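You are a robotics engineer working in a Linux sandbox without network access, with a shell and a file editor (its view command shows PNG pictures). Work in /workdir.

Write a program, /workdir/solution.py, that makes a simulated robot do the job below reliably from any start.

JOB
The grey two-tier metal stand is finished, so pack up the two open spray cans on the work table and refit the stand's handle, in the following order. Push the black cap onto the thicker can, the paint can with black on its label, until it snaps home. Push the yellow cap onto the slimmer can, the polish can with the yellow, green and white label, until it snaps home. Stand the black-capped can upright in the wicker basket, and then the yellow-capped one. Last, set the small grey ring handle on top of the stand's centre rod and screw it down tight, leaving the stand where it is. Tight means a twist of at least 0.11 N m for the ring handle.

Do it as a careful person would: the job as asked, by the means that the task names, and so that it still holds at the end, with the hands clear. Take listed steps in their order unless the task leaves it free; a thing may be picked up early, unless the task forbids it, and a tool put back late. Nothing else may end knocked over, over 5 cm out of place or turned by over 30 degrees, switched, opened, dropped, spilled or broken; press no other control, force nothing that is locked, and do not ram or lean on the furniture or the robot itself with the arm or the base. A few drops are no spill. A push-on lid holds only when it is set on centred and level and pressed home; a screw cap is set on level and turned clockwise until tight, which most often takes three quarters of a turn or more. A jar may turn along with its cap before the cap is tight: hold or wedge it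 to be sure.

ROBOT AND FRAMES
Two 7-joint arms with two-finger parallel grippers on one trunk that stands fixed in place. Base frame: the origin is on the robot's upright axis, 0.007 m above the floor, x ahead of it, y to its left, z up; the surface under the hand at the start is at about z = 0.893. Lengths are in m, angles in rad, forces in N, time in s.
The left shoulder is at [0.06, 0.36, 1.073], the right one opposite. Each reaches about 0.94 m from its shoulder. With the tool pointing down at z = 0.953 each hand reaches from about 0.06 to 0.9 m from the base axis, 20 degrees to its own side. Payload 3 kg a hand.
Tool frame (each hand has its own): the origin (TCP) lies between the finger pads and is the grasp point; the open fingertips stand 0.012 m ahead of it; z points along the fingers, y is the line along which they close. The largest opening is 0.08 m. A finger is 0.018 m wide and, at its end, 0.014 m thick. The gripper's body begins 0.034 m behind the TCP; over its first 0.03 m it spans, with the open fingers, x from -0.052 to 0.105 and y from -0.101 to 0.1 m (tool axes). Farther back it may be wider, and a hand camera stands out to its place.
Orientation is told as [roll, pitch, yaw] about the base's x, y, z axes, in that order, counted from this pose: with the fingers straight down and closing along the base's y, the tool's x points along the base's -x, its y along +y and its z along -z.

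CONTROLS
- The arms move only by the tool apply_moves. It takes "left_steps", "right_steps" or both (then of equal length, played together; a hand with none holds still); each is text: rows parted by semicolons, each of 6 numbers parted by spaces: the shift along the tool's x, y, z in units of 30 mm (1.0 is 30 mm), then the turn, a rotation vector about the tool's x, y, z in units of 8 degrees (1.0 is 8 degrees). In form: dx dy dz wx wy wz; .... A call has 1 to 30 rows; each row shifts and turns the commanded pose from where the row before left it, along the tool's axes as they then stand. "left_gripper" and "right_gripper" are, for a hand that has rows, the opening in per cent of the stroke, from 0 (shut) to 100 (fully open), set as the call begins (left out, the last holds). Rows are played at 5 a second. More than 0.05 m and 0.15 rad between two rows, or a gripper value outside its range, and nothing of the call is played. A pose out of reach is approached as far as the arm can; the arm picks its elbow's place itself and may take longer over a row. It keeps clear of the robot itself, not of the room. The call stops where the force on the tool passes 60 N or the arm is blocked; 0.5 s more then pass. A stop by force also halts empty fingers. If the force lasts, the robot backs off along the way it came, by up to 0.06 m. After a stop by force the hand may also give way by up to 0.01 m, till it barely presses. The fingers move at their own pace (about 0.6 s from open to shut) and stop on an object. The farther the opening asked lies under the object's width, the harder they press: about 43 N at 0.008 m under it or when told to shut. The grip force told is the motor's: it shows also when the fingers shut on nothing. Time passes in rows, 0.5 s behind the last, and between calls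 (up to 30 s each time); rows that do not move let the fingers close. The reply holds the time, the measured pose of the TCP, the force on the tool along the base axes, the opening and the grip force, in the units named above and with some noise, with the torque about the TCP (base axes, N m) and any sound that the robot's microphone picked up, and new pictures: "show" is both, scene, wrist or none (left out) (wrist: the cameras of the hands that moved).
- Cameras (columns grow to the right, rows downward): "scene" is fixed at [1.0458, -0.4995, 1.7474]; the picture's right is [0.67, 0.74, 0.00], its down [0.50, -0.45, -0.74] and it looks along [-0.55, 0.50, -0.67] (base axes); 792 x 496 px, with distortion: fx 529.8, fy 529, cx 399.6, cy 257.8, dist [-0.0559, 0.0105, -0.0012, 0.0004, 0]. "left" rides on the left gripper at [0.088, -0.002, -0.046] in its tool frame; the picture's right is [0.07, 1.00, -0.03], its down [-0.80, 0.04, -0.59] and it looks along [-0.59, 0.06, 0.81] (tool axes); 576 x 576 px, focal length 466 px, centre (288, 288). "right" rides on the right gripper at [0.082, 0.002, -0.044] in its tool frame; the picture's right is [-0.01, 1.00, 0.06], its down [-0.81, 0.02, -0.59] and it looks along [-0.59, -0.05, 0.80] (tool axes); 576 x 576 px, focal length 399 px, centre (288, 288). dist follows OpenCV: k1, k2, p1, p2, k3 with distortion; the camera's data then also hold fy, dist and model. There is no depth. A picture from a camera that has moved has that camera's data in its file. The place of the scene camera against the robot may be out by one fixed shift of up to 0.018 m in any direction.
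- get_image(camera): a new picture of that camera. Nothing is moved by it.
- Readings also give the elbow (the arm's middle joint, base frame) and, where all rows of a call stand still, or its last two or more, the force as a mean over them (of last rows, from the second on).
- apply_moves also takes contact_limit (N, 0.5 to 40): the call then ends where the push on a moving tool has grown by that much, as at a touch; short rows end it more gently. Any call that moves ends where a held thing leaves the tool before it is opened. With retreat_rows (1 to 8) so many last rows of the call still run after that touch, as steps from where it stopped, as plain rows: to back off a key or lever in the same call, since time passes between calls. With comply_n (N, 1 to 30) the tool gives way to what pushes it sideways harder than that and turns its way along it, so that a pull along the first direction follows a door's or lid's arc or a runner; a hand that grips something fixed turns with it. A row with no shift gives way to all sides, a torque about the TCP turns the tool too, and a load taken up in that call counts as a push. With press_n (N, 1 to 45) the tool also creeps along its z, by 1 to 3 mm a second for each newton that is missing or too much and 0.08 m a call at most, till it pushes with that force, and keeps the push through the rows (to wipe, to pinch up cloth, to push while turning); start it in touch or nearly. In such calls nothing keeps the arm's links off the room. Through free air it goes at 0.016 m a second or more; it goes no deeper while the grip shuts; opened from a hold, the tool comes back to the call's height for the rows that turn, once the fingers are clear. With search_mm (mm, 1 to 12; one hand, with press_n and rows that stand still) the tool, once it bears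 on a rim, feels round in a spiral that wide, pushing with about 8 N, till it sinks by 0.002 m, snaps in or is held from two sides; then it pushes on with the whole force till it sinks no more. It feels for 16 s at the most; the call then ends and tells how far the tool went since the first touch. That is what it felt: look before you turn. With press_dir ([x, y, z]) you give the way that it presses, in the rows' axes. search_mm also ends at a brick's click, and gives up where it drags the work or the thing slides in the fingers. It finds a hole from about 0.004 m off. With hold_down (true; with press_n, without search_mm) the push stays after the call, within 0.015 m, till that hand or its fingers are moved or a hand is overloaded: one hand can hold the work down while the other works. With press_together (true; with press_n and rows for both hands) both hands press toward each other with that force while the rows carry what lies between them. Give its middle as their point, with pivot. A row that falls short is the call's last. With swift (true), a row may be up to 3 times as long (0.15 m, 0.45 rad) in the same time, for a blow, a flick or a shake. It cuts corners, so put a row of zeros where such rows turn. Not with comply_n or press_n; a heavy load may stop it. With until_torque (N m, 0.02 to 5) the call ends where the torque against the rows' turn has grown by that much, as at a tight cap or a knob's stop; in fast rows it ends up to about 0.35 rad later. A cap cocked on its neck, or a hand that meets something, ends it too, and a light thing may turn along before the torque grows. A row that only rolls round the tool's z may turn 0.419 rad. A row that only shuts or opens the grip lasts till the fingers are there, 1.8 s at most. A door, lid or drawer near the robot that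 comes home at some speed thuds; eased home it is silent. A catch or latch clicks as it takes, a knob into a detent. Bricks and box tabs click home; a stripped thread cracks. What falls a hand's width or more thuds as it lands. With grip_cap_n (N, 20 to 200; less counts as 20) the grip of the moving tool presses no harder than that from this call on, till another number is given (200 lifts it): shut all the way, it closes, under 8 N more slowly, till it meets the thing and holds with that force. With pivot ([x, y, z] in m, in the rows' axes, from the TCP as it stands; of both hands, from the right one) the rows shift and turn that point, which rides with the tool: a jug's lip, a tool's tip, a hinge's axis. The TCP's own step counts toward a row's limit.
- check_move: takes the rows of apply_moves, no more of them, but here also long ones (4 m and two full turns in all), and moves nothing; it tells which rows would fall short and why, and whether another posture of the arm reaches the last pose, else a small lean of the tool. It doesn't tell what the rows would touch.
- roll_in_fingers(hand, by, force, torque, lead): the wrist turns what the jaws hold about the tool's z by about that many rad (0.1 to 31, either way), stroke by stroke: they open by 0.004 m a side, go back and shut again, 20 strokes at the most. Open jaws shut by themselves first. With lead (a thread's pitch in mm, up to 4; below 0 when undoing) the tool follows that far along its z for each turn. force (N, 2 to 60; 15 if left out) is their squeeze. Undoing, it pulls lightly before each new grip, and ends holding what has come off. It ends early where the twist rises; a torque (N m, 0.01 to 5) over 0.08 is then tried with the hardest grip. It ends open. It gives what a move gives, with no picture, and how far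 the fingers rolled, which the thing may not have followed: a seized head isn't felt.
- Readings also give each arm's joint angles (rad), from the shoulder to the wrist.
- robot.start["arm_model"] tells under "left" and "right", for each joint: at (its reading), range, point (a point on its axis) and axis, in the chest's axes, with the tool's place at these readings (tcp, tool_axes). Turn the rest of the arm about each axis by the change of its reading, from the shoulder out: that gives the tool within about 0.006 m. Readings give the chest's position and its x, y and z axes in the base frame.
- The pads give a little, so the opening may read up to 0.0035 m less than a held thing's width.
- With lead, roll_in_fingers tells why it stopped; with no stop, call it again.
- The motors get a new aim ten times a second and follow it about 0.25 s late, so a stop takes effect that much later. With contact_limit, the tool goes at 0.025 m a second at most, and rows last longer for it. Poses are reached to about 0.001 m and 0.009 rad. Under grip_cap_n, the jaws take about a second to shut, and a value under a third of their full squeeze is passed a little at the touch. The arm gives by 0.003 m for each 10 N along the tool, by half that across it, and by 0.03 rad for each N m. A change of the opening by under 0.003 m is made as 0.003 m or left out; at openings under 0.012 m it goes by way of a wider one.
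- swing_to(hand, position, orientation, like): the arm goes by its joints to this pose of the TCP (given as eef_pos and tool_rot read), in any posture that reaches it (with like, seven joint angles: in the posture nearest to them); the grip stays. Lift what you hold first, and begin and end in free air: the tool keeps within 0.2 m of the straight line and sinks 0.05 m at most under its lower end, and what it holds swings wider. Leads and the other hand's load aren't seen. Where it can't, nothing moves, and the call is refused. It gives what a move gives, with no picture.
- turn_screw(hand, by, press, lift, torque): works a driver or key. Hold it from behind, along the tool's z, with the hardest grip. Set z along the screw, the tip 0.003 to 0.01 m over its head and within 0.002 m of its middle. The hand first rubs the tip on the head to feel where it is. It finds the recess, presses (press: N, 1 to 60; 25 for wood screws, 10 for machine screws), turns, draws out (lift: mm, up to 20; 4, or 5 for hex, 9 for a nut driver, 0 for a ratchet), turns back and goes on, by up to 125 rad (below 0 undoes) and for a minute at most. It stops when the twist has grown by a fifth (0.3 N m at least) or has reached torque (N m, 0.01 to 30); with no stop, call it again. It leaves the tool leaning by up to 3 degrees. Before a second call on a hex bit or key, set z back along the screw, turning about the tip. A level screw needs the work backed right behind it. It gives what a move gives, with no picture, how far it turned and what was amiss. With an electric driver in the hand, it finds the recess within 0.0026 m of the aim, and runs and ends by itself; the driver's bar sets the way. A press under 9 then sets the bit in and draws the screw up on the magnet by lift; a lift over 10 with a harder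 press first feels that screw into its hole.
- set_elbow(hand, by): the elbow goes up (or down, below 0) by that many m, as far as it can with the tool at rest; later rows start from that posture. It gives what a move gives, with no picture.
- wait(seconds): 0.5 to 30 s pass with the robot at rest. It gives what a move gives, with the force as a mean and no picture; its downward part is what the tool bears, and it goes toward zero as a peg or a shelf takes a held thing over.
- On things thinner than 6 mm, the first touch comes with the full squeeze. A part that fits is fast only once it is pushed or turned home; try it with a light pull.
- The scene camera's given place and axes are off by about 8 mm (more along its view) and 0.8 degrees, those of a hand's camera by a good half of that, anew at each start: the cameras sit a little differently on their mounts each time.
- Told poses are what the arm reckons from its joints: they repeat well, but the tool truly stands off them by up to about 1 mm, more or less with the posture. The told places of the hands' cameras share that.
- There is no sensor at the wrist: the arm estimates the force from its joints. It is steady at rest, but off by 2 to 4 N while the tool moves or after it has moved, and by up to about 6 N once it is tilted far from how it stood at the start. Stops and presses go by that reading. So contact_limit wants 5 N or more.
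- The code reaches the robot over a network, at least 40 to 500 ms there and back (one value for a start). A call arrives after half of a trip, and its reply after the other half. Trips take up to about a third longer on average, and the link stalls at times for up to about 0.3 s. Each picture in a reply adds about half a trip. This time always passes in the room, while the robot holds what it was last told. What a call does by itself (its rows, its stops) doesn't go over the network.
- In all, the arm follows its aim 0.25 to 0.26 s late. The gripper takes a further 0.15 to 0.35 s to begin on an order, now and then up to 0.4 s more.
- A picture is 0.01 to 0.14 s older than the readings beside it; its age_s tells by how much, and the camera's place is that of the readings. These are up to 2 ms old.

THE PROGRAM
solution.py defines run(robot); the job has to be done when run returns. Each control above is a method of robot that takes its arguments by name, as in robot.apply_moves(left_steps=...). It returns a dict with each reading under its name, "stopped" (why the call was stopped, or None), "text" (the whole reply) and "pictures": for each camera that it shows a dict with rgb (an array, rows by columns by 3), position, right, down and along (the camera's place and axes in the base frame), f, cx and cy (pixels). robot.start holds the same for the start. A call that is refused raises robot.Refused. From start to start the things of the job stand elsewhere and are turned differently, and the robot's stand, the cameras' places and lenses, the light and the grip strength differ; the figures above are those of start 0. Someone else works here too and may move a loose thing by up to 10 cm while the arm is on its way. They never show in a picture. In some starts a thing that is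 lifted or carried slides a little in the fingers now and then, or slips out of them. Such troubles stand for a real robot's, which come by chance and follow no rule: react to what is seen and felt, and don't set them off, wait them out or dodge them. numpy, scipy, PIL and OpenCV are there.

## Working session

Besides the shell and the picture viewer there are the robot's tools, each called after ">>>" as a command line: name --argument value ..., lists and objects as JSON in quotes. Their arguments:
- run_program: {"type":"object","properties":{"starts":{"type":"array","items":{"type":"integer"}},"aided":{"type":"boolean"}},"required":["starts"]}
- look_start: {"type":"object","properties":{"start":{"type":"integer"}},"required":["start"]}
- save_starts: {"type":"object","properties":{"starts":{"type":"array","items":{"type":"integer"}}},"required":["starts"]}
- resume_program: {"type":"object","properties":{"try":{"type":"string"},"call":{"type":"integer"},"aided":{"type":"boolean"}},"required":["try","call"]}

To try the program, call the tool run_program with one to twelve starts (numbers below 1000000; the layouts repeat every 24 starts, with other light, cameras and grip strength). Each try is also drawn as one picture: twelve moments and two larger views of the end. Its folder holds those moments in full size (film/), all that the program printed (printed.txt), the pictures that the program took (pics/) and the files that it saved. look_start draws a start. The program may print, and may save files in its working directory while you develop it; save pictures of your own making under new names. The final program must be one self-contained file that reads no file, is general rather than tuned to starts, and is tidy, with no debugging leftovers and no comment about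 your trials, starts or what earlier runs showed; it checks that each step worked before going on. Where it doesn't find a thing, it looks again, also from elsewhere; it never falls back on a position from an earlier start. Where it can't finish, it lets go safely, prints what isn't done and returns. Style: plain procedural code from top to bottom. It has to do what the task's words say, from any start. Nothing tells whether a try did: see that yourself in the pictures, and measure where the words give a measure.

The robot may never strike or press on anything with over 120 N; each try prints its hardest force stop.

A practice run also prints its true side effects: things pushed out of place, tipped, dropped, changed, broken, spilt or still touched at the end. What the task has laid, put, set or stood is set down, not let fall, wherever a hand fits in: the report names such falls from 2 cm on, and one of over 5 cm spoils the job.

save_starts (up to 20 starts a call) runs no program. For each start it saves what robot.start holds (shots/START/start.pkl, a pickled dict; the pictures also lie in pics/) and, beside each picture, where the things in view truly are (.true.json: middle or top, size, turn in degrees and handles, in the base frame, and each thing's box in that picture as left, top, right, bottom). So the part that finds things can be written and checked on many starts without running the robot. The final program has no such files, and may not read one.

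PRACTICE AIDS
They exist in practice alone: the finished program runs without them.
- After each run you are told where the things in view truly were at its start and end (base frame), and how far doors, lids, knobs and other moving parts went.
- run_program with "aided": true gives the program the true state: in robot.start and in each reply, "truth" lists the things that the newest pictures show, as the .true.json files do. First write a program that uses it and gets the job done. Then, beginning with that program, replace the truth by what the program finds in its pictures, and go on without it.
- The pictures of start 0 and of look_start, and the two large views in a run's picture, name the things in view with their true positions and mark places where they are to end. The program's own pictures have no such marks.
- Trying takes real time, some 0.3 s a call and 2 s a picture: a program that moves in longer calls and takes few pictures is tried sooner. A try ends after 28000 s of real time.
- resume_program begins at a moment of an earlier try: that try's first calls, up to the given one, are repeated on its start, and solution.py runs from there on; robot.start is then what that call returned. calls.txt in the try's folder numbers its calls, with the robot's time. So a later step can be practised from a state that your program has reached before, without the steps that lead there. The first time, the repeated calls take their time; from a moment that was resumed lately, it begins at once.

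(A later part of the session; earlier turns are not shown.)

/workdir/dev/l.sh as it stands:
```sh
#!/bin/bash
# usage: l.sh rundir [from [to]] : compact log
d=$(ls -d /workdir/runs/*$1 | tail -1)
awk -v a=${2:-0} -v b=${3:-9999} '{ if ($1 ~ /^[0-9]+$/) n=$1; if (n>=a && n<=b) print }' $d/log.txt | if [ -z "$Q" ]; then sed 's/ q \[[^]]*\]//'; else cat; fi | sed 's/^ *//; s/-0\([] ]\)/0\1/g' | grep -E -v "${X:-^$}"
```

```bash
cd /workdir; cat parts/25_room.py; cat runs/042_start101/printed.txt; dev/l.sh 042_start101 | cut -c1-220
```

```text
# ---------------------------------------------------------------- room and reach

LEVEL_TURN = 1.8


def other_hand(hand):
    return HANDS[hand == "left"]


def all_but(*names):
    return [thing for name, thing in WORLD["things"].items() if name not in names]


def near_edge():
    """The x from which on the table is surely there."""
    return np.percentile(WORLD["bare"][:, 0], 3)


def outside(one, other):
    """Distance to a box, from how far a point lies beyond two of its sides; below zero inside it."""
    return np.hypot(np.maximum(one, 0), np.maximum(other, 0)) + np.minimum(np.maximum(one, other), 0)


def distance_to(thing, points):
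    """How far points lie outside a thing; below zero inside it."""
    x, y, z = np.moveaxis((points - thing["position"]) @ thing["axes"] / thing["scale"], -1, 0)
    if thing["name"] == "basket":
        out, level = outside(np.abs(x) - BASKET_CORE[0], np.abs(y) - BASKET_CORE[1]), np.clip(z, 0.0, 0.123)
        return np.minimum(np.hypot(out - 0.013 - 0.16 * level, z - level) - 0.008, outside(out - 0.015, z - 0.008))
    out = np.hypot(x, y)
    return np.min([outside(out - radius, np.maximum(bottom - z, z - top))
                   for radius, bottom, top in np.array(SHAPES[thing["name"]]["solid"]) / 1000], axis=0)


def block(low, high, counts, radius=0.0):
    """Balls (x, y, z, radius) on a lattice from one corner to the other."""
    steps = [np.linspace(a, b, count) for a, b, count in zip(low, high, counts)]
    return np.stack(np.meshgrid(*steps, [radius]), axis=-1).reshape(-1, 4)


PALM = block((-0.021, -0.05, -0.034), (0.021, 0.05, -0.034), (7, 15, 1))
HAND_BODY = np.vstack([block((-0.016, -0.093, -0.085), (0.016, 0.093, -0.043), (3, 13, 3), 0.009),
                       [(-0.04, 0, -0.055, 0.02), (0.05, 0, -0.07, 0.018), (0.09, 0, -0.055, 0.023)],
                       block((0, -0.068, -0.12), (0, 0.068, -0.12), (1, 2, 1), 0.027),
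                       block((0, 0, -0.245), (0, 0, -0.12), (1, 1, 6), 0.047)])


def hand_balls(opening):
    """The hand and wrist as balls in the tool's frame."""
    inner = opening / 2
    finger = np.vstack([block((-0.009, inner, 0.0), (0.009, inner + 0.014, 0.012), (2, 2, 2)),
                        block((-0.01, inner, -0.03), (0.01, inner + 0.026, -0.015), (2, 3, 2))])
    return np.vstack([finger, finger * [1, -1, 1, 1], HAND_BODY])


def thing_balls(thing):
    """Points on a thing's outside, as balls without size."""
    rings = [heading(angle) * radius + UP * height
             for radius, bottom, top in np.array(SHAPES[thing["name"]]["solid"][:1]) / 1000
             for height in np.linspace(bottom, top, 2 + int((top - bottom) / 0.025))
             for angle in np.arange(0, 6.2, np.pi / 6)]
    return np.column_stack([to_base(thing, np.array(rings)), np.zeros(len(rings))])


def shoulder(hand):
    reading = STATE["reading"]
    return np.array(reading["chest position"]) + STATE["model"][hand]["point"][0] @ np.array(reading["chest axes"])


def lean_and_spin(hand, position, axes):
    """An orientation as a lean away from straight down and a spin about the upright that the wrist can take."""
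    lean = unit(np.cross(-UP, axes[:, 2])) * np.arccos(np.clip(-axes[2, 2], -1, 1))
    middle = bearing(position - 0.2 * axes[:, 2] - shoulder(hand)) + wrist_middle(hand)
    return lean, middle + wrap(bearing(-turn(-lean) @ axes[:, 0]) - middle)


def wrist_middle(hand):
    model = STATE["model"][hand]
    return np.sign(model["axis"][6, 2]) * model["range"][6].mean()


def oriented(lean, spin):
    return turn(lean) @ turn(UP * spin) @ DOWNWARD


def dot(a, b):
    return np.sum(a * b, axis=-1, keepdims=True)


def angle_about(axis, start, end):
    return np.arctan2(dot(np.cross(start, end), axis), dot(start, end))[..., 0]


def arm_shape(hand, poses, elbow_way=UP):
    """The arm with its elbow pointing this way, for each pose of the tool.

    Gives its links as balls, the twist, bend and spin of its wrist, and how far (m) it stays within its reach.
    The balls are larger where the wrist is nearly straight, since its place is less sure there.
    """
    upper, lower, start = 0.3266, 0.3928, shoulder(hand)
    positions, axes = map(np.array, zip(*poses))
    along = axes[..., 2]
    back = positions - 0.207 * along
    outward = unit((back - start) * [1, 1, 0])
    crank = usual = outward - (along - UP) * dot(outward, along) / (1.000001 - along[:, 2:])
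    for _ in range(3):
        wrist = back - 0.088 * crank
        span, line = np.linalg.norm(wrist - start, axis=1, keepdims=True), unit(wrist - start)
        over = unit(elbow_way - line * dot(line, elbow_way))
        dip = np.arccos(np.clip((span ** 2 + lower ** 2 - upper ** 2) / (2 * span * lower), -1, 1))
        forearm = line * np.cos(dip + 0.212) - over * np.sin(dip + 0.212)
        across = forearm - dot(forearm, along) * along
        crank = unit(across + usual * np.maximum(0.7 - np.sqrt(dot(across, across)), 0))
    elbow = wrist - lower * (line * np.cos(dip) - over * np.sin(dip))
    sideways, hinge = np.cross(over, line), np.cross(crank, along)
    twist, bend = angle_about(forearm, sideways, hinge), angle_about(hinge, forearm, along)
    spin = wrap(angle_about(-along, crank, -axes[..., 0]) - wrist_middle(hand))
    spare = np.min([0.718 - span[:, 0], span[:, 0] - 0.26, dot(wrist - start, outward)[:, 0] - 0.12,
                    (2.4 - abs(twist)) / 10, (1.6 - abs(bend - 1.3)) / 10, (2.7 - abs(spin)) / 10], axis=0)
    middles = [elbow - 0.05 * sideways, elbow + 0.05 * sideways, wrist + 0.04 * crank]
    middles += [wrist - np.sign(start[1]) * inward * hinge - behind * forearm for inward, behind in
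                ((0, 0), (0.045, 0), (0.088, 0), (0.078, 0.07), (0.058, 0.14), (0.01, 0.2), (0, 0.26), (0, 0.32))]
    radii = np.outer(0.058 + 0.12 * np.maximum(0.75 - bend, 0), np.ones(len(middles)))
    return np.dstack([np.stack(middles, axis=1), radii]), (twist, bend, spin), spare


def effort(hand, poses):
    """How awkward each pose is for the arm, how far the hand has to spin for it, and how like a missed one it is."""
    _, (twist, bend, spin), spare = arm_shape(hand, [*poses, pose(hand)])
    lean = np.arccos(np.clip([-axes[2, 2] for _, axes in poses], -1, 1))
    strain = 0.25 * abs(twist) + np.maximum(abs(bend - 1.6) - 0.7, 0) + 0.03 * spin ** 2
    missed = [sum(side == hand and np.linalg.norm(at[0] - position) < 0.1 and np.sum(at[1] * axes) > 2.75
                  for side, at in STATE["missed"]) for position, axes in poses]
    return 0.25 * lean + missed + (strain + 0.05 * abs(spin - spin[-1]) + 15 * np.maximum(0.035 - spare, 0))[:-1]


def placed(balls, poses):
    """Balls in the tool's frame as they lie in the base frame, for each pose of the tool."""
    positions, axes = map(np.array, zip(*poses))
    return np.dstack([positions[:, None] + balls[:, :3] @ axes.transpose(0, 2, 1),
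                      np.tile(balls[:, 3], (len(poses), 1))])


def wrist_place(hand):
    return arm_chain(hand, read(hand, "joint angles"))[0][5]


def arm_as_it_is(hand, poses):
    """The arm's balls for each pose of the tool, if the elbow goes on pointing as it does now."""
    return arm_shape(hand, poses, read(hand, "elbow") - 0.55 * shoulder(hand) - 0.45 * wrist_place(hand))[0]


def arm_balls(hand):
    """A hand and its arm as they stand, as balls in the base frame."""
    at = [pose(hand)]
    upper = np.vstack([np.linspace(shoulder(hand), end, 6) for end in (read(hand, "elbow"), shoulder(hand) - UP * 0.25)])
    return np.vstack([np.insert(upper, 3, 0.075, axis=1), placed(hand_balls(read(hand, "width")), at)[0],
                      arm_as_it_is(hand, at)[0]])


def margins(hand, poses, balls, things, other_arm=True):
    """For each pose of a hand, the gap between it and all around it, and its spare reach.

    balls are the hand and its load in the tool's frame. Fingertips and loads may come down to the table.
    The table beyond the stand is taken to be full of tall things.
    """
    arms, _, spare = arm_shape(hand, poses)
    both = np.hstack([placed(balls, poses), arms])
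    points, radii = both[..., :3], both[..., 3]
    above = points[..., 2] - WORLD["table"]
    gaps = [np.where(radii > 0, above, 0.03 + 8 * above)] + [distance_to(thing, points) for thing in things]
    if "stand" in WORLD["things"]:
        beyond = max(0.6, WORLD["things"]["stand"]["position"][1] + 0.16)
        gaps.append(np.maximum(np.maximum(beyond - points[..., 1], 0.3 - points[..., 0]), above - 0.55))
    gap = (np.min(gaps, axis=0) - radii).min(axis=1)
    if other_arm:
        few, arm = both[:, ::-2], arm_balls(other_hand(hand))[::-2]
        apart = np.linalg.norm(few[:, :, None, :3] - arm[:, :3], axis=-1) - few[:, :, None, 3] - arm[:, 3]
        gap = np.minimum(gap, apart.min(axis=(1, 2)) - 0.02)
    return gap, spare


def between(hand, start, end, step, sweep):
    """Poses on the straight way from start to end, with the end but not the start.

    Where the two differ mainly by a turn about the upright, the tool's lean turns along, so that a load stays level.
    """
    (lean, spin), (end_lean, end_spin) = lean_and_spin(hand, *start), lean_and_spin(hand, *end)
    along = UP * (end_spin - spin)
    along *= abs(end_spin - spin) < LEVEL_TURN and np.linalg.norm(end_lean - turn(along) @ lean) < 0.25
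    change = turn(-along) @ end_lean - lean
    angle = np.linalg.norm(change) + abs(end_spin - spin)
    count = int(np.ceil(max(1.0, np.linalg.norm(end[0] - start[0]) / step, angle / sweep)))
    return [(start[0] + k * (end[0] - start[0]),
             oriented(turn(k * along) @ (lean + k * change), spin + k * (end_spin - spin)))
            for k in np.arange(1, count + 1) / count]


def detours(start, end):
    """Pairs of places by which to go from start to end."""
    top = max(start[2], end[2])
    ways = [(start, end)] + [(start + UP * (level - start[2]), end + UP * (level - end[2]))
                             for level in top + np.arange(0, 0.42, 0.025)]
    chance = np.random.default_rng(0)
    for size in np.linspace(0.03, 0.22, 260):
        first, last = (place + size * (chance.normal(size=3) * [1, 1, 0] + UP * chance.uniform(0, 1.6))
                       for place in (start, end))
        ways.append([(first, last), (first, first), (last, last), (first, end + (first - end) * UP)][len(ways) % 4])
    return ways


def route_cost(hand, places, room, wanted):
    """Short, low and roomy ways are cheap. For a load it counts more to stay low and well over the table."""
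    cost = np.linalg.norm(np.diff(places, axis=0) * [1, 1, 2], axis=1).sum() + 0.6 * (room < 0.02)
    if hand not in STATE["held"]:
        return cost + 30 * (wanted - room)
    overhang = min(places[0][0], places[-1][0], near_edge() + 0.12) - min(place[0] for place in places)
    return cost + 7 * (wanted - room) + 10 * max(overhang, 0)


def route(hand, start, end, balls, wanted):
    """Poses that lead a hand from start to end, if it can be with the room that is wanted; None if there are none."""
    (first_gap, last_gap), spare = margins(hand, [start, end], balls, all_but())
    if last_gap < -0.003:
        return None
    ways = itertools.product(detours(start[0], end[0]), (wanted, 0.027, 0.012))
    for (first, last), room in sorted(ways, key=lambda way: route_cost(hand, [start[0], *way[0], end[0]], way[1], wanted)):
        stops = [start, (first, start[1]), (last, end[1]), end]
        for leg in (1, 0, 2):
            poses = between(hand, stops[leg], stops[leg + 1], 0.025, 0.25)
            gaps, spares = margins(hand, poses, balls, all_but())
            gone, left = (np.array([np.linalg.norm(at[0] - tip[0]) for at in poses]) for tip in (start, end))
            needed = np.minimum(room, np.minimum(first_gap + 5 * room * gone, last_gap + 5 * room * left) - 0.006)
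            needed = np.maximum(needed, min(first_gap, last_gap, 0.006) - 0.001)
            if np.any(gaps < needed) or spares.min() < min(0.0, spare.min()) - 0.002:
                break
        else:
            return stops[1:]
    return None


Trying again, since the black cap slipped out of the fingers.
Trying again, since the black cap slipped out of the fingers.
Trying again, since the left hand did not reach its place.
Trying again, since there is no room for the black cap.
Trying again, since there is no room for the black cap.
Trying again, since there is no room for the black cap.
Trying again, since there is no room for the black cap.
Trying again, since there is no room for the black cap.
Trying again, since there is no room for the black cap.
Trying again, since there is no room for the black cap.
Trying again, since there is no room for the black cap.
Trying again, since there is no room for the black cap.
Trying again, since there is no room for the black cap.
Trying again, since there is no room for the black cap.
Trying again, since there is no room for the black cap.
Trying again, since there is no room for the black cap.
While clearing the left hand: there is no room for the black cap.
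Not done: push the black cap onto the paint can.
Not done: push the yellow cap onto the polish can.
Not done: stand the black-capped can in the basket.
Not done: stand the yellow-capped can in the basket.
Not done: set the ring handle on the stand's rod.
Not done: screw the ring handle down tight.
1 t1 look<first_look r [462 -147 1379] [0 0 0] F [0 0 0] Tz0.01 w80.1
2 t4 survey<first_look r [400 -100 1380] [0 0 40] F [0 0 1] Tz0.02 w80.1
3 t8 survey<first_look r [601 -550 1400] [-20 -1 86] F [-1 -1 -1] Tz0.11 w80.1
4 t13 survey<first_look r [640 -360 1380] [-12 41 161] F [-2 -2 0] Tz0.24 w80.1
5 t20 survey<first_look r [400 -520 1420] [0 6 0] F [-1 -1 1] Tz0.01 w80.1
6 t24 survey<first_look r [461 -260 1401] [-6 6 -46] F [0 0 1] Tz0.12 w80.1
remember: basket [720 -553 910] m1.00 s0.999  
remember: stand [499 381 892] m0.85 s1.000 err[0.1 0.8 -1.2] tilt 0.0/0 
remember: tin [927 150 892] m0.88 s1.008  
remember: yellow can [838 20 892] m0.82 s1.039 err[0.5 1.0 -1.4] tilt 0.0/0 
remember: black can [674 30 892] m0.81 s0.936 err[0.5 0.1 -1.4] tilt 0.0/0 
remember: yellow cap [582 38 892] m0.91 s1.039  
remember: black cap [591 -108 892] m0.94 s0.936  
remember: ring [542 183 897] m0.86 s1.000  
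take black cap l c0.2 t0 l c0.2 t-0
8 t58 go<travel<park r [340 -414 1392] [0 0 0] F [-1 -1 1] Tz0.00 w80.1
10 t61 go<travel<take l [590 -109 998] [0 0 -30] F [-1 0 -1] Tz0.00 w80.1
11 t62 look<take<take l [590 -109 999] [0 0 -30] F [-1 0 -1] Tz0.01 w80.1
remember: black cap [591 -108 892] m0.98 s0.936 err[0.5 0.4 -0.9] tilt 0.0/0 
12 t64 go<take<take l [589 -108 984] [0 0 -32] F [-1 0 0] Tz-0.13 w80.1
13 t67 take<take<fetch_cap l [590 -108 913] [0 0 -32] F [0 0 0] Tz0.06 w80.1
14 t69 set_fingers<take<take l [590 -108 914] [0 0 -32] F [0 0 0] Tz0.08 w61.6
15 t71 go<take<take l [590 -109 928] [0 0 -32] F [0 -1 0] Tz0.04 w61.6
17 t74 go<travel<hover l [562 -166 1044] [0 0 -32] F [-2 0 0] Tz-0.01 w11.7 STOP 5 (left hand): the held thing left the tool
18 t75 check_load<go<travel l [561 -166 1044] [0 0 -32] F [-1 0 0] Tz-0.03 w0.0
19 t77 set_fingers<check_load<go l [561 -166 1044] [0 0 -32] F [-1 0 0] Tz-0.02 w79.8
PRINT Trying again, since the black cap slipped out of the fingers.
20 t80 rise<look_round<known l [562 -166 1189] [0 0 -32] F [0 0 -1] Tz-0.10 w79.8
22 t85 go<travel<park l [340 414 1392] [0 0 0] F [0 0 0] Tz-0.07 w79.8
24 t88 go<travel<point_camera r [384 -100 1295] [1 -5 -29] F [-2 -1 0] Tz0.03 w80.1
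25 t89 look<look_round<known r [384 -100 1295] [1 -5 -29] F [-2 -1 0] Tz0.02 w80.1
26 t91 raise_elbow<travel<point_camera r [384 -101 1295] [1 -5 -29] F [0 -1 0] Tz-0.01 w80.1 right hand out of reach, approached as far as the arm can: row 1
28 t94 go<travel<point_camera r [458 -206 1281] [-5 4 28] F [-2 -1 1] Tz0.04 w80.1
29 t95 look<look_round<known r [457 -206 1281] [-5 3 28] F [-2 -1 1] Tz0.02 w80.1
31 t98 go<travel<point_camera r [496 -343 1296] [1 -5 61] F [-1 0 1] Tz-0.05 w80.1
32 t99 look<look_round<known r [496 -343 1296] [1 -5 61] F [-1 0 1] Tz-0.03 w80.1
remember: black cap [485 -264 940] m0.77 s0.936 err[2.4 0.1 -0.9] tilt 180.0/180 
take black cap l c2.2 t-52 r c2.2 t-52
34 t106 go<travel<park r [339 -415 1392] [0 0 0] F [0 0 2] Tz-0.07 w80.1
35 t108 raise_elbow<travel<take l [340 414 1392] [0 0 0] F [0 -1 0] Tz0.00 w79.8 left hand out of reach, approached as far as the arm can: row 1
37 t115 go<travel<take l [427 -292 980] [0 52 -155] F [0 -1 0] Tz-0.04 w79.8
38 t116 look<take<take l [427 -292 981] [0 52 -155] F [0 -1 0] Tz-0.02 w79.8
remember: black cap [484 -263 940] m0.95 s0.936 err[1.5 0.7 -0.9] tilt 180.0/180 
39 t117 go<take<take l [434 -289 970] [0 52 -154] F [0 -1 1] Tz-0.11 w79.8
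40 t121 take<take<turn_up l [484 -263 928] [0 52 -154] F [0 -1 1] Tz-0.01 w79.8
41 t123 set_fingers<take<take l [484 -263 928] [0 52 -154] F [-1 -2 0] Tz-0.10 w60.6
42 t124 go<take<take l [484 -263 941] [0 52 -154] F [0 -2 0] Tz-0.06 w60.6
44 t128 go<travel<hover l [486 -253 948] [0 -28 -140] F [-2 -1 0] Tz0.02 w60.6
45 t129 touch_down<set_down<turn_up l [486 -254 940] [-1 -28 -140] F [-2 0 0] Tz0.16 w60.6
46 t132 touch_down<set_down<turn_up l [486 -253 927] [0 -28 -140] F [-2 0 0] Tz0.14 w60.6 STOP 11 (left hand): touch
47 t133 check_load<touch_down<set_down l [486 -253 927] [0 -28 -140] F [-2 -1 0] Tz0.14 w60.6
remember: black cap [497 -244 929] m-1.00 s0.936 err[-4.3 4.1 7.5] tilt 100.0/180 
48 t135 set_fingers<let_go<set_down l [486 -253 927] [0 -28 -140] F [-2 -1 -1] Tz0.13 w79.6
49 t137 let_go<set_down<turn_up l [493 -247 944] [0 -28 -140] F [-1 -1 -1] Tz0.07 w79.6
50 t138 let_go<set_down<turn_up l [515 -229 997] [0 -28 -140] F [-2 -1 -1] Tz0.18 w79.6
remember: black cap [497 -244 922] m-1.00 s0.936 err[-4.8 4.0 5.3] tilt 90.0/180 
51 t139 look<set_down<turn_up l [515 -229 997] [0 -28 -140] F [-1 -1 0] Tz0.16 w79.6
remember: black cap [501 -241 922] m1.00 s0.936 err[-2.1 -0.7 -1.7] tilt 90.0/90 
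take black cap l c1.0 t-30 l c1.0 t-31
52 t142 raise_elbow<travel<take l [515 -229 997] [0 -28 -140] F [-1 -1 -1] Tz-0.02 w79.6 left hand out of reach, approached as far as the arm can: row 1
54 t145 go<travel<take l [442 -290 996] [0 30 -140] F [1 0 1] Tz0.02 w79.6
55 t146 look<take<take l [442 -290 996] [0 30 -140] F [0 0 1] Tz-0.01 w79.6
remember: black cap [504 -240 922] m1.00 s0.936 err[-0.1 0.8 -1.7] tilt 90.0/90 
56 t148 go<take<take l [450 -284 983] [0 30 -140] F [0 0 1] Tz-0.04 w79.6
57 t151 take<take<fetch_cap l [477 -262 922] [0 30 -141] F [0 0 0] Tz0.00 w79.6
58 t154 set_fingers<take<take l [477 -262 922] [0 30 -141] F [0 0 0] Tz-0.01 w60.6
59 t155 go<take<take l [478 -262 935] [-1 30 -140] F [0 0 0] Tz-0.06 w60.6
61 t158 go<travel<hover l [555 -112 1058] [0 30 -140] F [0 0 0] Tz-0.06 w10.7 STOP 8 (left hand): the held thing left the tool
62 t159 check_load<go<travel l [555 -113 1058] [0 30 -140] F [0 0 0] Tz-0.04 w0.0
63 t161 set_fingers<check_load<go l [555 -113 1058] [0 30 -140] F [0 0 0] Tz-0.05 w79.8
PRINT Trying again, since the black cap slipped out of the fingers.
64 t164 rise<look_round<known l [556 -112 1221] [0 30 -140] F [-1 0 -1] Tz0.00 w79.8
66 t170 go<travel<park l [340 413 1392] [0 0 0] F [0 0 -1] Tz-0.08 w79.8
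68 t174 go<travel<point_camera r [396 -49 1294] [4 -5 -27] F [0 -2 1] Tz0.03 w80.1
69 t175 look<look_round<known r [396 -50 1294] [5 -5 -27] F [-1 -2 1] Tz-0.01 w80.1
70 t176 raise_elbow<travel<point_camera r [396 -50 1294] [5 -5 -27] F [0 -1 1] Tz0.04 w80.1 right hand out of reach, approached as far as the arm can: row 1
72 t179 go<travel<point_camera r [484 -146 1281] [-3 3 29] F [-1 -1 0] Tz-0.02 w80.1
73 t180 look<look_round<known r [484 -146 1281] [-3 3 29] F [-1 0 0] Tz-0.04 w80.1
75 t184 go<travel<point_camera r [540 -276 1294] [5 -5 63] F [-1 0 1] Tz-0.04 w80.1
76 t185 look<look_round<known r [539 -276 1294] [5 -5 63] F [-1 0 1] Tz-0.03 w80.1
remember: black cap [491 -184 940] m0.77 s0.936 err[2.0 0.3 -0.9] tilt 180.0/180 
take black cap l c2.1 t-52 l c2.1 t-52
78 t191 go<travel<park r [339 -414 1393] [0 0 0] F [-1 0 2] Tz0.00 w80.1
79 t193 raise_elbow<travel<take l [340 413 1392] [0 0 0] F [0 0 1] Tz-0.08 w79.8 left hand out of reach, approached as far as the arm can: row 1
81 t200 go<travel<take l [437 -228 1016] [22 7 -54] F [0 -1 0] Tz0.03 w79.8
82 t204 go<travel<take l [452 -238 982] [0 52 -127] F [-1 -2 1] Tz0.01 w79.8
83 t205 look<take<take l [452 -238 981] [1 52 -127] F [0 -2 0] Tz0.05 w79.8
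remember: black cap [490 -183 940] m0.94 s0.936 err[1.4 0.9 -0.9] tilt 180.0/180 
84 t206 go<take<take l [458 -228 970] [0 52 -125] F [0 0 0] Tz-0.01 w79.8
85 t210 take<take<turn_up l [490 -183 928] [0 52 -125] F [1 -2 1] Tz0.09 w79.8
86 t212 set_fingers<take<take l [490 -183 928] [0 52 -125] F [-1 -1 1] Tz-0.07 w61.1
87 t214 go<take<take l [490 -183 941] [0 52 -125] F [0 0 0] Tz-0.07 w61.1
89 t218 go<travel<hover l [502 -230 949] [0 -25 -120] F [-1 0 0] Tz0.08 w61.1 the left forearm leant on something, up to 22 N stops so far: 1 STOP 14 (left hand): the arm was blocked (forearm on something outside)
90 t219 check_load<go<travel l [502 -230 949] [0 -25 -120] F [-1 0 0] Tz0.06 w61.1 stops so far: 1
PRINT Trying again, since the left hand did not reach its place.
PRINT Trying again, since there is no room for the black cap.
PRINT Trying again, since there is no room for the black cap.
PRINT Trying again, since there is no room for the black cap.
PRINT Trying again, since there is no room for the black cap.
PRINT Trying again, since there is no room for the black cap.
PRINT Trying again, since there is no room for the black cap.
PRINT Trying again, since there is no room for the black cap.
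PRINT Trying again, since there is no room for the black cap.
PRINT Trying again, since there is no room for the black cap.
PRINT Trying again, since there is no room for the black cap.
PRINT Trying again, since there is no room for the black cap.
PRINT Trying again, since there is no room for the black cap.
PRINT Trying again, since there is no room for the black cap.
PRINT While clearing the left hand: there is no room for the black cap.
91 t221 lower_and_let_go<let_go_safely l [502 -230 929] [0 -25 -120] F [-1 1 0] Tz0.00 w61.1 the left forearm leant on something, up to 7 N stops so far: 1 STOP 6 (left hand): touch
remember: black cap [509 -219 932] m-1.00 s0.936 err[8.2 -55.3 9.5] tilt 103.1/180 
92 t223 set_fingers<let_go<lower_and_let_go l [502 -230 929] [0 -25 -120] F [-1 1 -1] Tz-0.01 w80.1 stops so far: 1
93 t225 let_go<lower_and_let_go<let_go_safely l [506 -222 948] [0 -25 -120] F [-1 0 -1] Tz0.05 w80.1 stops so far: 1
94 t226 let_go<lower_and_let_go<let_go_safely l [519 -200 1002] [0 -25 -120] F [-1 -1 0] Tz-0.04 w80.1 stops so far: 1
95 t228 raise_elbow<travel<park l [519 -201 1002] [0 -25 -120] F [-2 -1 -2] Tz0.05 w80.1 left hand out of reach, approached as far as the arm can: row 1 stops so far: 1
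97 t234 go<travel<park l [340 415 1391] [0 0 0] F [-1 0 0] Tz-0.13 w80.1 stops so far: 1
PRINT Not done: push the black cap onto the paint can.
PRINT Not done: push the yellow cap onto the polish can.
PRINT Not done: stand the black-capped can in the basket.
PRINT Not done: stand the yellow-capped can in the basket.
PRINT Not done: set the ring handle on the stand's rod.
PRINT Not done: screw the ring handle down tight.
cpu 50
```

```bash
cd /workdir; Q=1 dev/l.sh 042_start101 79 97 | cut -c1-220; cd dev; python3 tr.py 042_start101 stand "black can" "yellow cap" ring 2>&1 | tail -30; ls ../runs/042_start101 ../runs/042_start101/film; cat tr.py
```

```text
79 t193 raise_elbow<travel<take l [340 413 1392] [0 0 0] F [0 0 1] Tz-0.08 w79.8 q [-1 -6 -1 18 0 20 -1] left hand out of reach, approached as far as the arm can: row 1
81 t200 go<travel<take l [437 -228 1016] [22 7 -54] F [0 -1 0] Tz0.03 w79.8 q [6 8 7 12 -8 16 4]
82 t204 go<travel<take l [452 -238 982] [0 52 -127] F [-1 -2 1] Tz0.01 w79.8 q [10 11 5 7 -12 20 -9]
83 t205 look<take<take l [452 -238 981] [1 52 -127] F [0 -2 0] Tz0.05 w79.8 q [10 11 5 8 -12 20 -9]
remember: black cap [490 -183 940] m0.94 s0.936 err[1.4 0.9 -0.9] tilt 180.0/180 
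84 t206 go<take<take l [458 -228 970] [0 52 -125] F [0 0 0] Tz-0.01 w79.8 q [10 11 5 8 -12 20 -9]
85 t210 take<take<turn_up l [490 -183 928] [0 52 -125] F [1 -2 1] Tz0.09 w79.8 q [8 10 6 11 -12 18 -8]
86 t212 set_fingers<take<take l [490 -183 928] [0 52 -125] F [-1 -1 1] Tz-0.07 w61.1 q [8 10 6 11 -12 18 -8]
87 t214 go<take<take l [490 -183 941] [0 52 -125] F [0 0 0] Tz-0.07 w61.1 q [8 10 6 11 -12 18 -8]
89 t218 go<travel<hover l [502 -230 949] [0 -25 -120] F [-1 0 0] Tz0.08 w61.1 q [1 10 11 15 -6 9 -9] the left forearm leant on something, up to 22 N stops so far: 1 STOP 14 (left hand): the arm was blocked (forearm on so
90 t219 check_load<go<travel l [502 -230 949] [0 -25 -120] F [-1 0 0] Tz0.06 w61.1 q [1 10 11 15 -6 9 -9] stops so far: 1
PRINT Trying again, since the left hand did not reach its place.
PRINT Trying again, since there is no room for the black cap.
PRINT Trying again, since there is no room for the black cap.
PRINT Trying again, since there is no room for the black cap.
PRINT Trying again, since there is no room for the black cap.
PRINT Trying again, since there is no room for the black cap.
PRINT Trying again, since there is no room for the black cap.
PRINT Trying again, since there is no room for the black cap.
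PRINT Trying again, since there is no room for the black cap.
PRINT Trying again, since there is no room for the black cap.
PRINT Trying again, since there is no room for the black cap.
PRINT Trying again, since there is no room for the black cap.
PRINT Trying again, since there is no room for the black cap.
PRINT Trying again, since there is no room for the black cap.
PRINT While clearing the left hand: there is no room for the black cap.
91 t221 lower_and_let_go<let_go_safely l [502 -230 929] [0 -25 -120] F [-1 1 0] Tz0.00 w61.1 q [1 11 11 15 -6 9 -10] the left forearm leant on something, up to 7 N stops so far: 1 STOP 6 (left hand): touch
remember: black cap [509 -219 932] m-1.00 s0.936 err[8.2 -55.3 9.5] tilt 103.1/180 
92 t223 set_fingers<let_go<lower_and_let_go l [502 -230 929] [0 -25 -120] F [-1 1 -1] Tz-0.01 w80.1 q [1 11 11 15 -6 9 -10] stops so far: 1
93 t225 let_go<lower_and_let_go<let_go_safely l [506 -222 948] [0 -25 -120] F [-1 0 -1] Tz0.05 w80.1 q [0 10 11 15 -6 9 -10] stops so far: 1
94 t226 let_go<lower_and_let_go<let_go_safely l [519 -200 1002] [0 -25 -120] F [-1 -1 0] Tz-0.04 w80.1 q [0 10 12 15 -5 10 -10] stops so far: 1
95 t228 raise_elbow<travel<park l [519 -201 1002] [0 -25 -120] F [-2 -1 -2] Tz0.05 w80.1 q [4 6 5 15 2 9 -14] left hand out of reach, approached as far as the arm can: row 1 stops so far: 1
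97 t234 go<travel<park l [340 415 1391] [0 0 0] F [-1 0 0] Tz-0.13 w80.1 q [-2 -7 0 18 0 20 -2] stops so far: 1
PRINT Not done: push the black cap onto the paint can.
PRINT Not done: push the yellow cap onto the polish can.
PRINT Not done: stand the black-capped can in the basket.
PRINT Not done: stand the yellow-capped can in the basket.
PRINT Not done: set the ring handle on the stand's rod.
PRINT Not done: screw the ring handle down tight.
cpu 50
001 t1 stand [ 499  380 1043] y-175.0 t0 | black can [673  30 977] y-156.0 t0
011 t62 stand [ 499  380 1043] y-175.0 t0 | black can [673  30 977] y-156.0 t0 | yellow cap [582  38 921] y41.0 t0 | ring [537 187 899] y44.0 t95
025 t89 stand [ 499  380 1043] y-175.0 t0 | black can [673  30 977] y-156.0 t0 | yellow cap [582  38 921] y41.0 t0
032 t99 stand [ 499  380 1043] y-175.0 t0 | black can [673  30 977] y-156.0 t0
038 t116 stand [ 499  380 1043] y-175.0 t0 | black can [673  30 977] y-156.0 t0 | yellow cap [582  38 921] y41.0 t0
051 t139 stand [ 499  380 1043] y-175.0 t0 | black can [673  30 977] y-156.0 t0 | yellow cap [582  38 921] y41.0 t0 | ring [537 187 899] y44.0 t95
055 t146 stand [ 499  380 1043] y-175.0 t0 | black can [673  30 977] y-156.0 t0 | yellow cap [582  38 921] y41.0 t0
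076 t185 stand [ 499  380 1043] y-175.0 t0 | black can [673  30 977] y-156.0 t0
083 t205 stand [ 499  380 1043] y-175.0 t0 | black can [673  30 977] y-156.0 t0 | yellow cap [582  38 921] y41.0 t0 | ring [537 187 899] y44.0 t95
../runs/042_start101:
calls.txt
film
film.png
log.txt
p001.pkl
p002.pkl
p003.pkl
p004.pkl
p005.pkl
p006.pkl
p011.pkl
p025.pkl
p029.pkl
p032.pkl
p038.pkl
p051.pkl
p055.pkl
p069.pkl
p073.pkl
p076.pkl
p083.pkl
pics
printed.txt
solution.py

../runs/042_start101/film:
00_0s.png
01_13s.png
02_61s.png
03_74s.png
04_85s.png
05_103s.png
06_121s.png
07_145s.png
08_164s.png
09_184s.png
10_218s.png
11_234s.png
# usage: tr.py run name... : the true poses at each picture
from pv import *
last=None
for f in sorted(glob.glob(rundir(sys.argv[1])+'/p*.pkl')):
    r=pickle.load(open(f,'rb'))['reading']; T=truths([r])
    s=' | '.join('%s %s y%s t%s'%(n,np.round(1e3*np.array(T[n].get('centre',T[n].get('top')))).astype(int),T[n].get('yaw'),T[n].get('tilt')) for n in sys.argv[2:] if n in T)
    if s and s!=last: print(f[-7:-4],'t%.0f'%r['t'],s); last=s
```

View /workdir/runs/042_start101/film/10_218s.png

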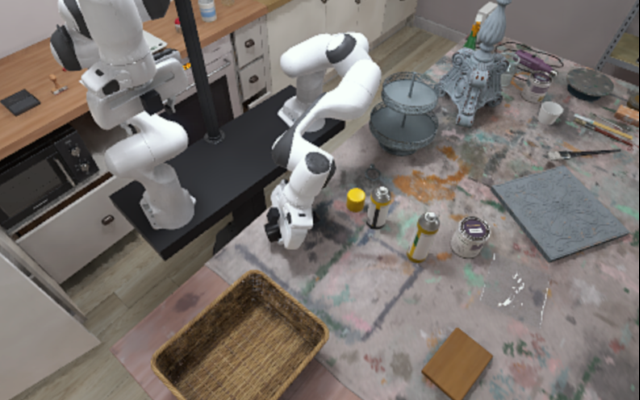

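View /workdir/runs/042_start101/film.png

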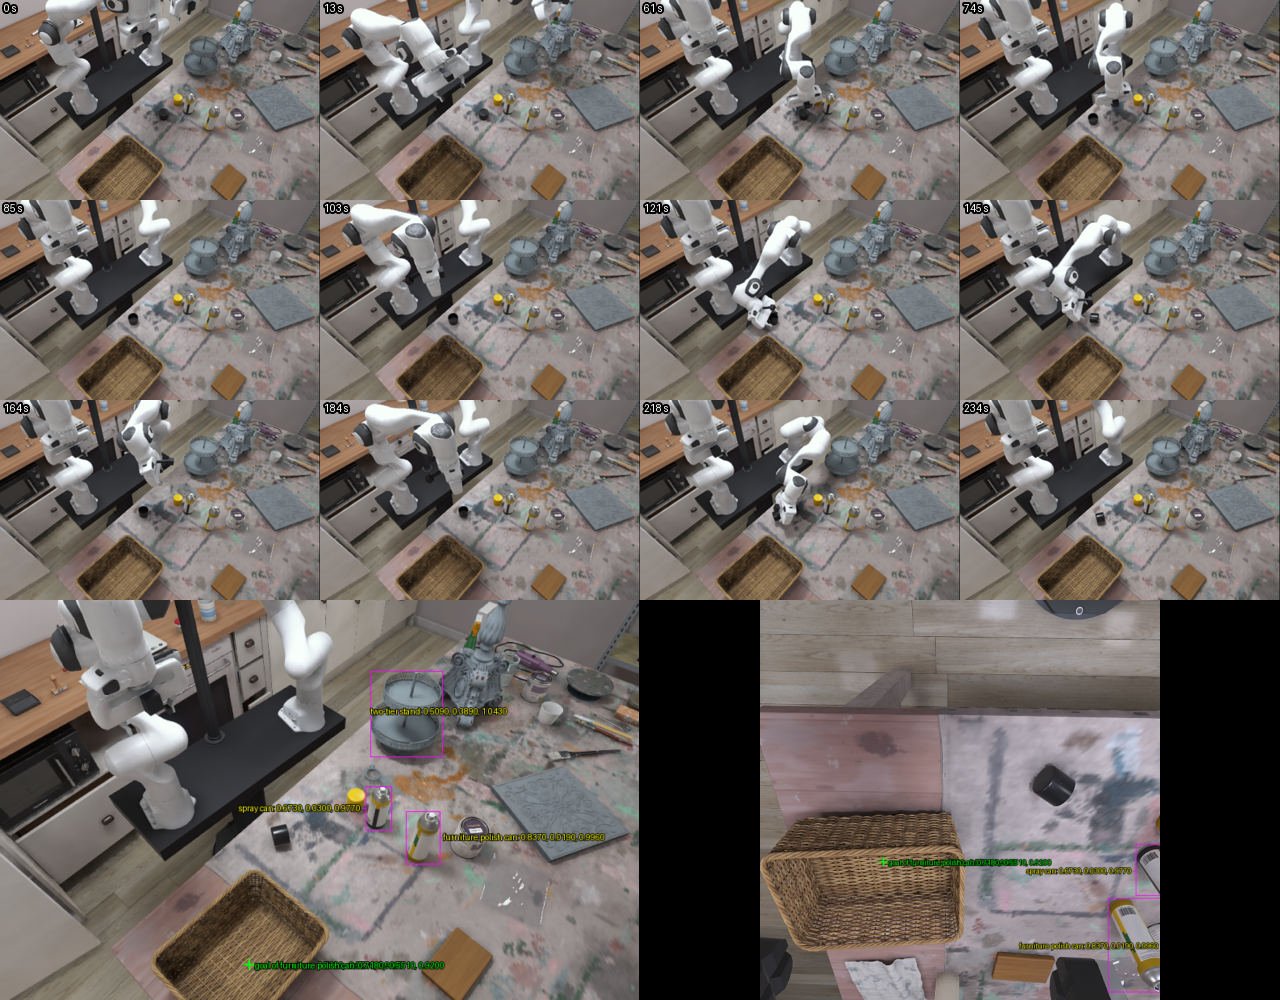

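```bash
cd /workdir; grep -c "leant on" runs/0[34]*/log.txt | grep -v ":0"; grep -h "leant on" runs/03[5-9]*/log.txt runs/04*/log.txt | cut -c1-200 | head -40; sed -n 1,80p parts/10_camera.py; cat dev/pv.py | head -40
```

```text
runs/033_start61/log.txt:1
runs/034_start67/log.txt:44
runs/035_start77/log.txt:3
runs/036_start78/log.txt:12
runs/036_start80/log.txt:10
runs/042_start101/log.txt:2
163 t538 go<go<travel l [639 24 1180] [13 -1 -17] F [-1 1 0] Tz0.02 w80.1 q [-2 11 18 11 -14 21 7] the left forearm leant on something, up to 24 N stops so far: 1 STOP 28 (left hand): the arm was bloc
164 t540 raise_elbow<travel<park r [358 55 1078] [129 70 -49] F [-1 -2 -2] Tz-0.17 w80.1 q [-3 -16 15 26 -8 2 -11] right hand out of reach, approached as far as the arm can: row 1 the left forearm lea
166 t547 go<go<travel r [345 -277 1302] [-25 -17 62] F [-0 1 2] Tz-0.11 w80.1 q [3 -11 1 25 -1 12 -7] the left forearm leant on something, up to 13 N stops so far: 1
102 t239 touch_down<set_in_basket<pack_can r [666 -298 1165] [6 82 -139] F [-0 1 -11] Tz-0.28 w69.8 q [-14 12 16 20 -25 -0 -19] the right forearm leant on something, up to 86 N hardest press of base, 
104 t242 touch_down<set_in_basket<pack_can r [668 -300 1153] [10 82 -135] F [1 -0 -12] Tz0.13 w69.8 q [-14 12 16 20 -25 -0 -19] the right forearm leant on something, up to 67 N hardest press of base, 
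105 t243 check_load<touch_down<set_in_basket r [668 -299 1153] [10 82 -135] F [0 0 -11] Tz0.14 w69.8 q [-14 12 16 20 -25 -0 -19] the right forearm leant on something, up to 28 N hardest press of base,
106 t244 touch_down<set_in_basket<pack_can r [669 -301 1154] [15 82 -131] F [1 0 -11] Tz-0.06 w69.8 q [-14 12 16 20 -26 -0 -19] the right forearm leant on something, up to 65 N hardest press of base, 
107 t245 check_load<touch_down<set_in_basket r [669 -301 1154] [15 82 -131] F [1 0 -11] Tz-0.06 w69.8 q [-14 12 16 20 -26 -0 -19] the right forearm leant on something, up to 19 N hardest press of base
108 t247 rise<set_in_basket<pack_can r [670 -301 1254] [14 82 -131] F [0 1 -11] Tz-0.31 w69.8 q [-15 9 16 19 -22 -2 -19] the right forearm leant on something, up to 18 N hardest press of base, trunk o
149 t362 touch_down<set_in_basket<pack_can r [667 -297 1167] [7 82 -138] F [-1 1 -12] Tz-0.45 w69.8 q [-14 12 16 20 -25 -0 -19] the right forearm leant on something, up to 65 N hardest press of base, 
151 t364 touch_down<set_in_basket<pack_can r [668 -298 1156] [13 82 -132] F [-1 0 -12] Tz-0.05 w69.8 q [-14 12 16 20 -25 0 -19] the right forearm leant on something, up to 88 N hardest press of base, 
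152 t365 check_load<touch_down<set_in_basket r [668 -298 1156] [13 82 -132] F [-1 1 -12] Tz-0.07 w69.8 q [-14 12 16 20 -25 0 -19] the right forearm leant on something, up to 12 N hardest press of base
153 t367 touch_down<set_in_basket<pack_can r [670 -301 1156] [18 82 -127] F [-0 0 -12] Tz0.06 w69.8 q [-14 12 16 20 -25 0 -19] the right forearm leant on something, up to 66 N hardest press of base, t
154 t368 check_load<touch_down<set_in_basket r [670 -301 1156] [18 82 -127] F [-0 0 -12] Tz0.06 w69.8 q [-14 12 16 20 -25 0 -19] the right forearm leant on something, up to 14 N hardest press of base,
155 t370 rise<set_in_basket<pack_can r [669 -300 1257] [18 82 -128] F [0 1 -11] Tz-0.07 w69.8 q [-15 9 16 19 -22 -2 -19] the right forearm leant on something, up to 13 N hardest press of base, trunk o
 77 t193 touch_down<set_cap_on<cap_can l [862 19 1110] [176 90 -74] F [-2 -1 2] Tz0.33 w56.6 q [-3 11 10 11 10 6 12] the left forearm leant on something, up to 21 N
 78 t196 touch_down<set_cap_on<cap_can l [862 20 1113] [-116 89 -7] F [-1 -2 0] Tz0.38 w56.6 q [-3 11 10 11 10 6 12] the left forearm leant on something, up to 69 N hardest press of base, trunk or arm
 79 t197 check_load<touch_down<set_cap_on l [862 19 1112] [-117 89 -7] F [-1 -2 1] Tz0.33 w56.6 q [-3 11 10 11 10 6 12] the left forearm leant on something, up to 13 N hardest press of base, trunk or 
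 80 t198 touch_down<set_cap_on<cap_can l [862 19 1110] [-116 90 -6] F [-0 -0 2] Tz0.15 w56.6 q [-3 11 10 11 10 6 12] the left forearm leant on something, up to 44 N hardest press of base, trunk or arm
 81 t200 touch_down<set_cap_on<cap_can l [863 19 1112] [-106 89 4] F [-1 -2 1] Tz0.30 w56.6 q [-3 11 10 11 10 6 12] the left forearm leant on something, up to 70 N hardest press of base, trunk or arm 
 82 t201 check_load<touch_down<set_cap_on l [863 19 1112] [-108 89 2] F [-1 -2 1] Tz0.27 w56.6 q [-3 11 10 11 10 6 12] the left forearm leant on something, up to 12 N hardest press of base, trunk or a
 83 t202 touch_down<set_cap_on<cap_can l [863 19 1112] [-124 89 -14] F [-0 -1 2] Tz0.13 w56.6 q [-3 11 10 11 10 6 12] the left forearm leant on something, up to 33 N hardest press of base, trunk or ar
 84 t203 check_load<touch_down<set_cap_on l [863 19 1112] [-125 89 -15] F [-0 -1 2] Tz0.14 w56.6 q [-3 11 10 11 10 6 12] the left forearm leant on something, up to 11 N hardest press of base, trunk or
 85 t205 set_fingers<let_go<set_cap_on l [862 18 1112] [-123 89 -14] F [-0 -1 2] Tz0.08 w79.9 q [-3 11 10 11 10 6 11] the left forearm leant on something, up to 12 N hardest press of base, trunk or ar
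 86 t206 let_go<set_cap_on<cap_can l [856 37 1111] [-126 89 -16] F [1 -1 2] Tz0.06 w79.9 q [-3 11 10 12 10 6 11] the left forearm leant on something, up to 12 N hardest press of base, trunk or arm so 
 89 t218 go<travel<hover l [502 -230 949] [0 -25 -120] F [-1 0 -0] Tz0.08 w61.1 q [1 10 11 15 -6 9 -9] the left forearm leant on something, up to 22 N stops so far: 1 STOP 14 (left hand): the arm was 
 91 t221 lower_and_let_go<let_go_safely l [502 -230 929] [0 -25 -120] F [-1 1 -0] Tz0.00 w61.1 q [1 11 11 15 -6 9 -10] the left forearm leant on something, up to 7 N stops so far: 1 STOP 6 (left hand)
import contextlib
import itertools
import re

import cv2
import numpy as np
from scipy import ndimage
from scipy.optimize import least_squares
from scipy.spatial.transform import Rotation

HANDS = ("left", "right")
UP = np.array([0.0, 0.0, 1.0])
DOWNWARD = np.diag([-1.0, 1.0, -1.0])

# What the program has found out so far; "table" starts as the rough height that the job names.
WORLD = {"table": 0.9, "bare": None, "errors": {hand: np.zeros(13) for hand in HANDS}, "grey": {},
         "things": {}, "lost": {}}
# The robot, its last readings, its arm model, each camera's pose in its tool's frame, what each hand holds,
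# the poses that a hand failed to get to, and the parts of the job that are done.
STATE = {"robot": None, "reading": None, "model": None, "mount": {}, "held": {}, "missed": [], "done": set()}


# ---------------------------------------------------------------- geometry

def unit(vector):
    vector = np.asarray(vector, float)
    return vector / np.maximum(np.linalg.norm(vector, axis=-1, keepdims=True), 1e-12)


def turn(vector):
    """Rotation matrix of a rotation vector."""
    return cv2.Rodrigues(np.asarray(vector, float))[0]


def turn_between(start, end):
    """Rotation vector, in base axes, that takes one orientation to another."""
    return Rotation.from_matrix(end @ start.T).as_rotvec()


def frame(z, x):
    """Axes with the given z, and x as near to the given one as it can be."""
    z = unit(z)
    y = unit(np.cross(z, x))
    return np.column_stack([np.cross(y, z), y, z])


def heading(angle):
    return np.array([np.cos(angle), np.sin(angle), 0.0])


def bearing(vector):
    return np.arctan2(vector[1], vector[0])


def wrap(angle):
    return (angle + np.pi) % (2 * np.pi) - np.pi


# ---------------------------------------------------------------- arm model

def arm_chain(hand, joints):
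    """Points on and directions of the seven joint axes, and the tool's pose, at these joint angles."""
    model, reading = STATE["model"][hand], STATE["reading"]
    axes, shift = np.array(reading["chest axes"]).T, np.array(reading["chest position"])
    points, directions = [], []
    for point, axis, angle in zip(model["point"], model["axis"], joints - model["at"]):
        points.append(axes @ point + shift)
        directions.append(axes @ axis)
        axes = axes @ turn(axis * angle)
        shift = points[-1] - axes @ point
    return np.array(points), np.array(directions), axes @ model["tcp"] + shift, axes @ model["tool_axes"].T


def joint_error(chain, offsets, position):
    """Shift and turn that small offsets of the joints give to a place on the hand."""
    return offsets @ np.cross(chain[1], position - chain[0]), turn(offsets @ chain[1])


def read(hand, name):
    return np.array(STATE["reading"][hand + "_" + name])
# usage: pv.py rundir cols scale call[:hand] ...   draws the pictures of those calls with the outlines of the known things
from data import *
def restore(d,n):
    p=pickle.load(open('%s/p%03d.pkl'%(d,n),'rb')); WORLD.update(p['world']); STATE.update(p['state'],reading=p['reading'])
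    return {h:make_view(h,q) for h,q in p['reading']['pictures'].items() if h in HANDS}
def rundir(s): return sorted(glob.glob('/workdir/runs/*%s'%s))[-1]
def over(v,things,tag=''):
    im=np.ascontiguousarray(v['rgb'][...,::-1]); im=np.clip(im*min(2.5,110/im.mean()),0,255).astype(np.uint8)
    cv2.drawContours(im,cv2.findContours((v['open']<0.5).astype(np.uint8),cv2.RETR_LIST,cv2.CHAIN_APPROX_NONE)[0],-1,(0,255,0),1)
    for th in things:
        for q in outline(th,v)[1]: cv2.circle(im,tuple(q.round().astype(int).tolist()),2,(0,0,255),-1)
    im=np.ascontiguousarray(im[::-1,::-1]); cv2.putText(im,tag,(5,565),0,0.9,(0,255,0),2); return im
if __name__=='__main__':
    ims=[]; d=rundir(sys.argv[1])
    for a in sys.argv[4:]:
        if 'start' in a: d=rundir(a); continue
        n,_,hh=a.partition(':')
        for h,v in restore(d,int(n)).items():
            if h.startswith(hh): ims.append(over(v,list(WORLD['things'].values())+[held_thing(k) for k in STATE['held']],a+h[0]))
    mont(ims,'/workdir/tmp/a.png',int(sys.argv[2]),float(sys.argv[3]))
```

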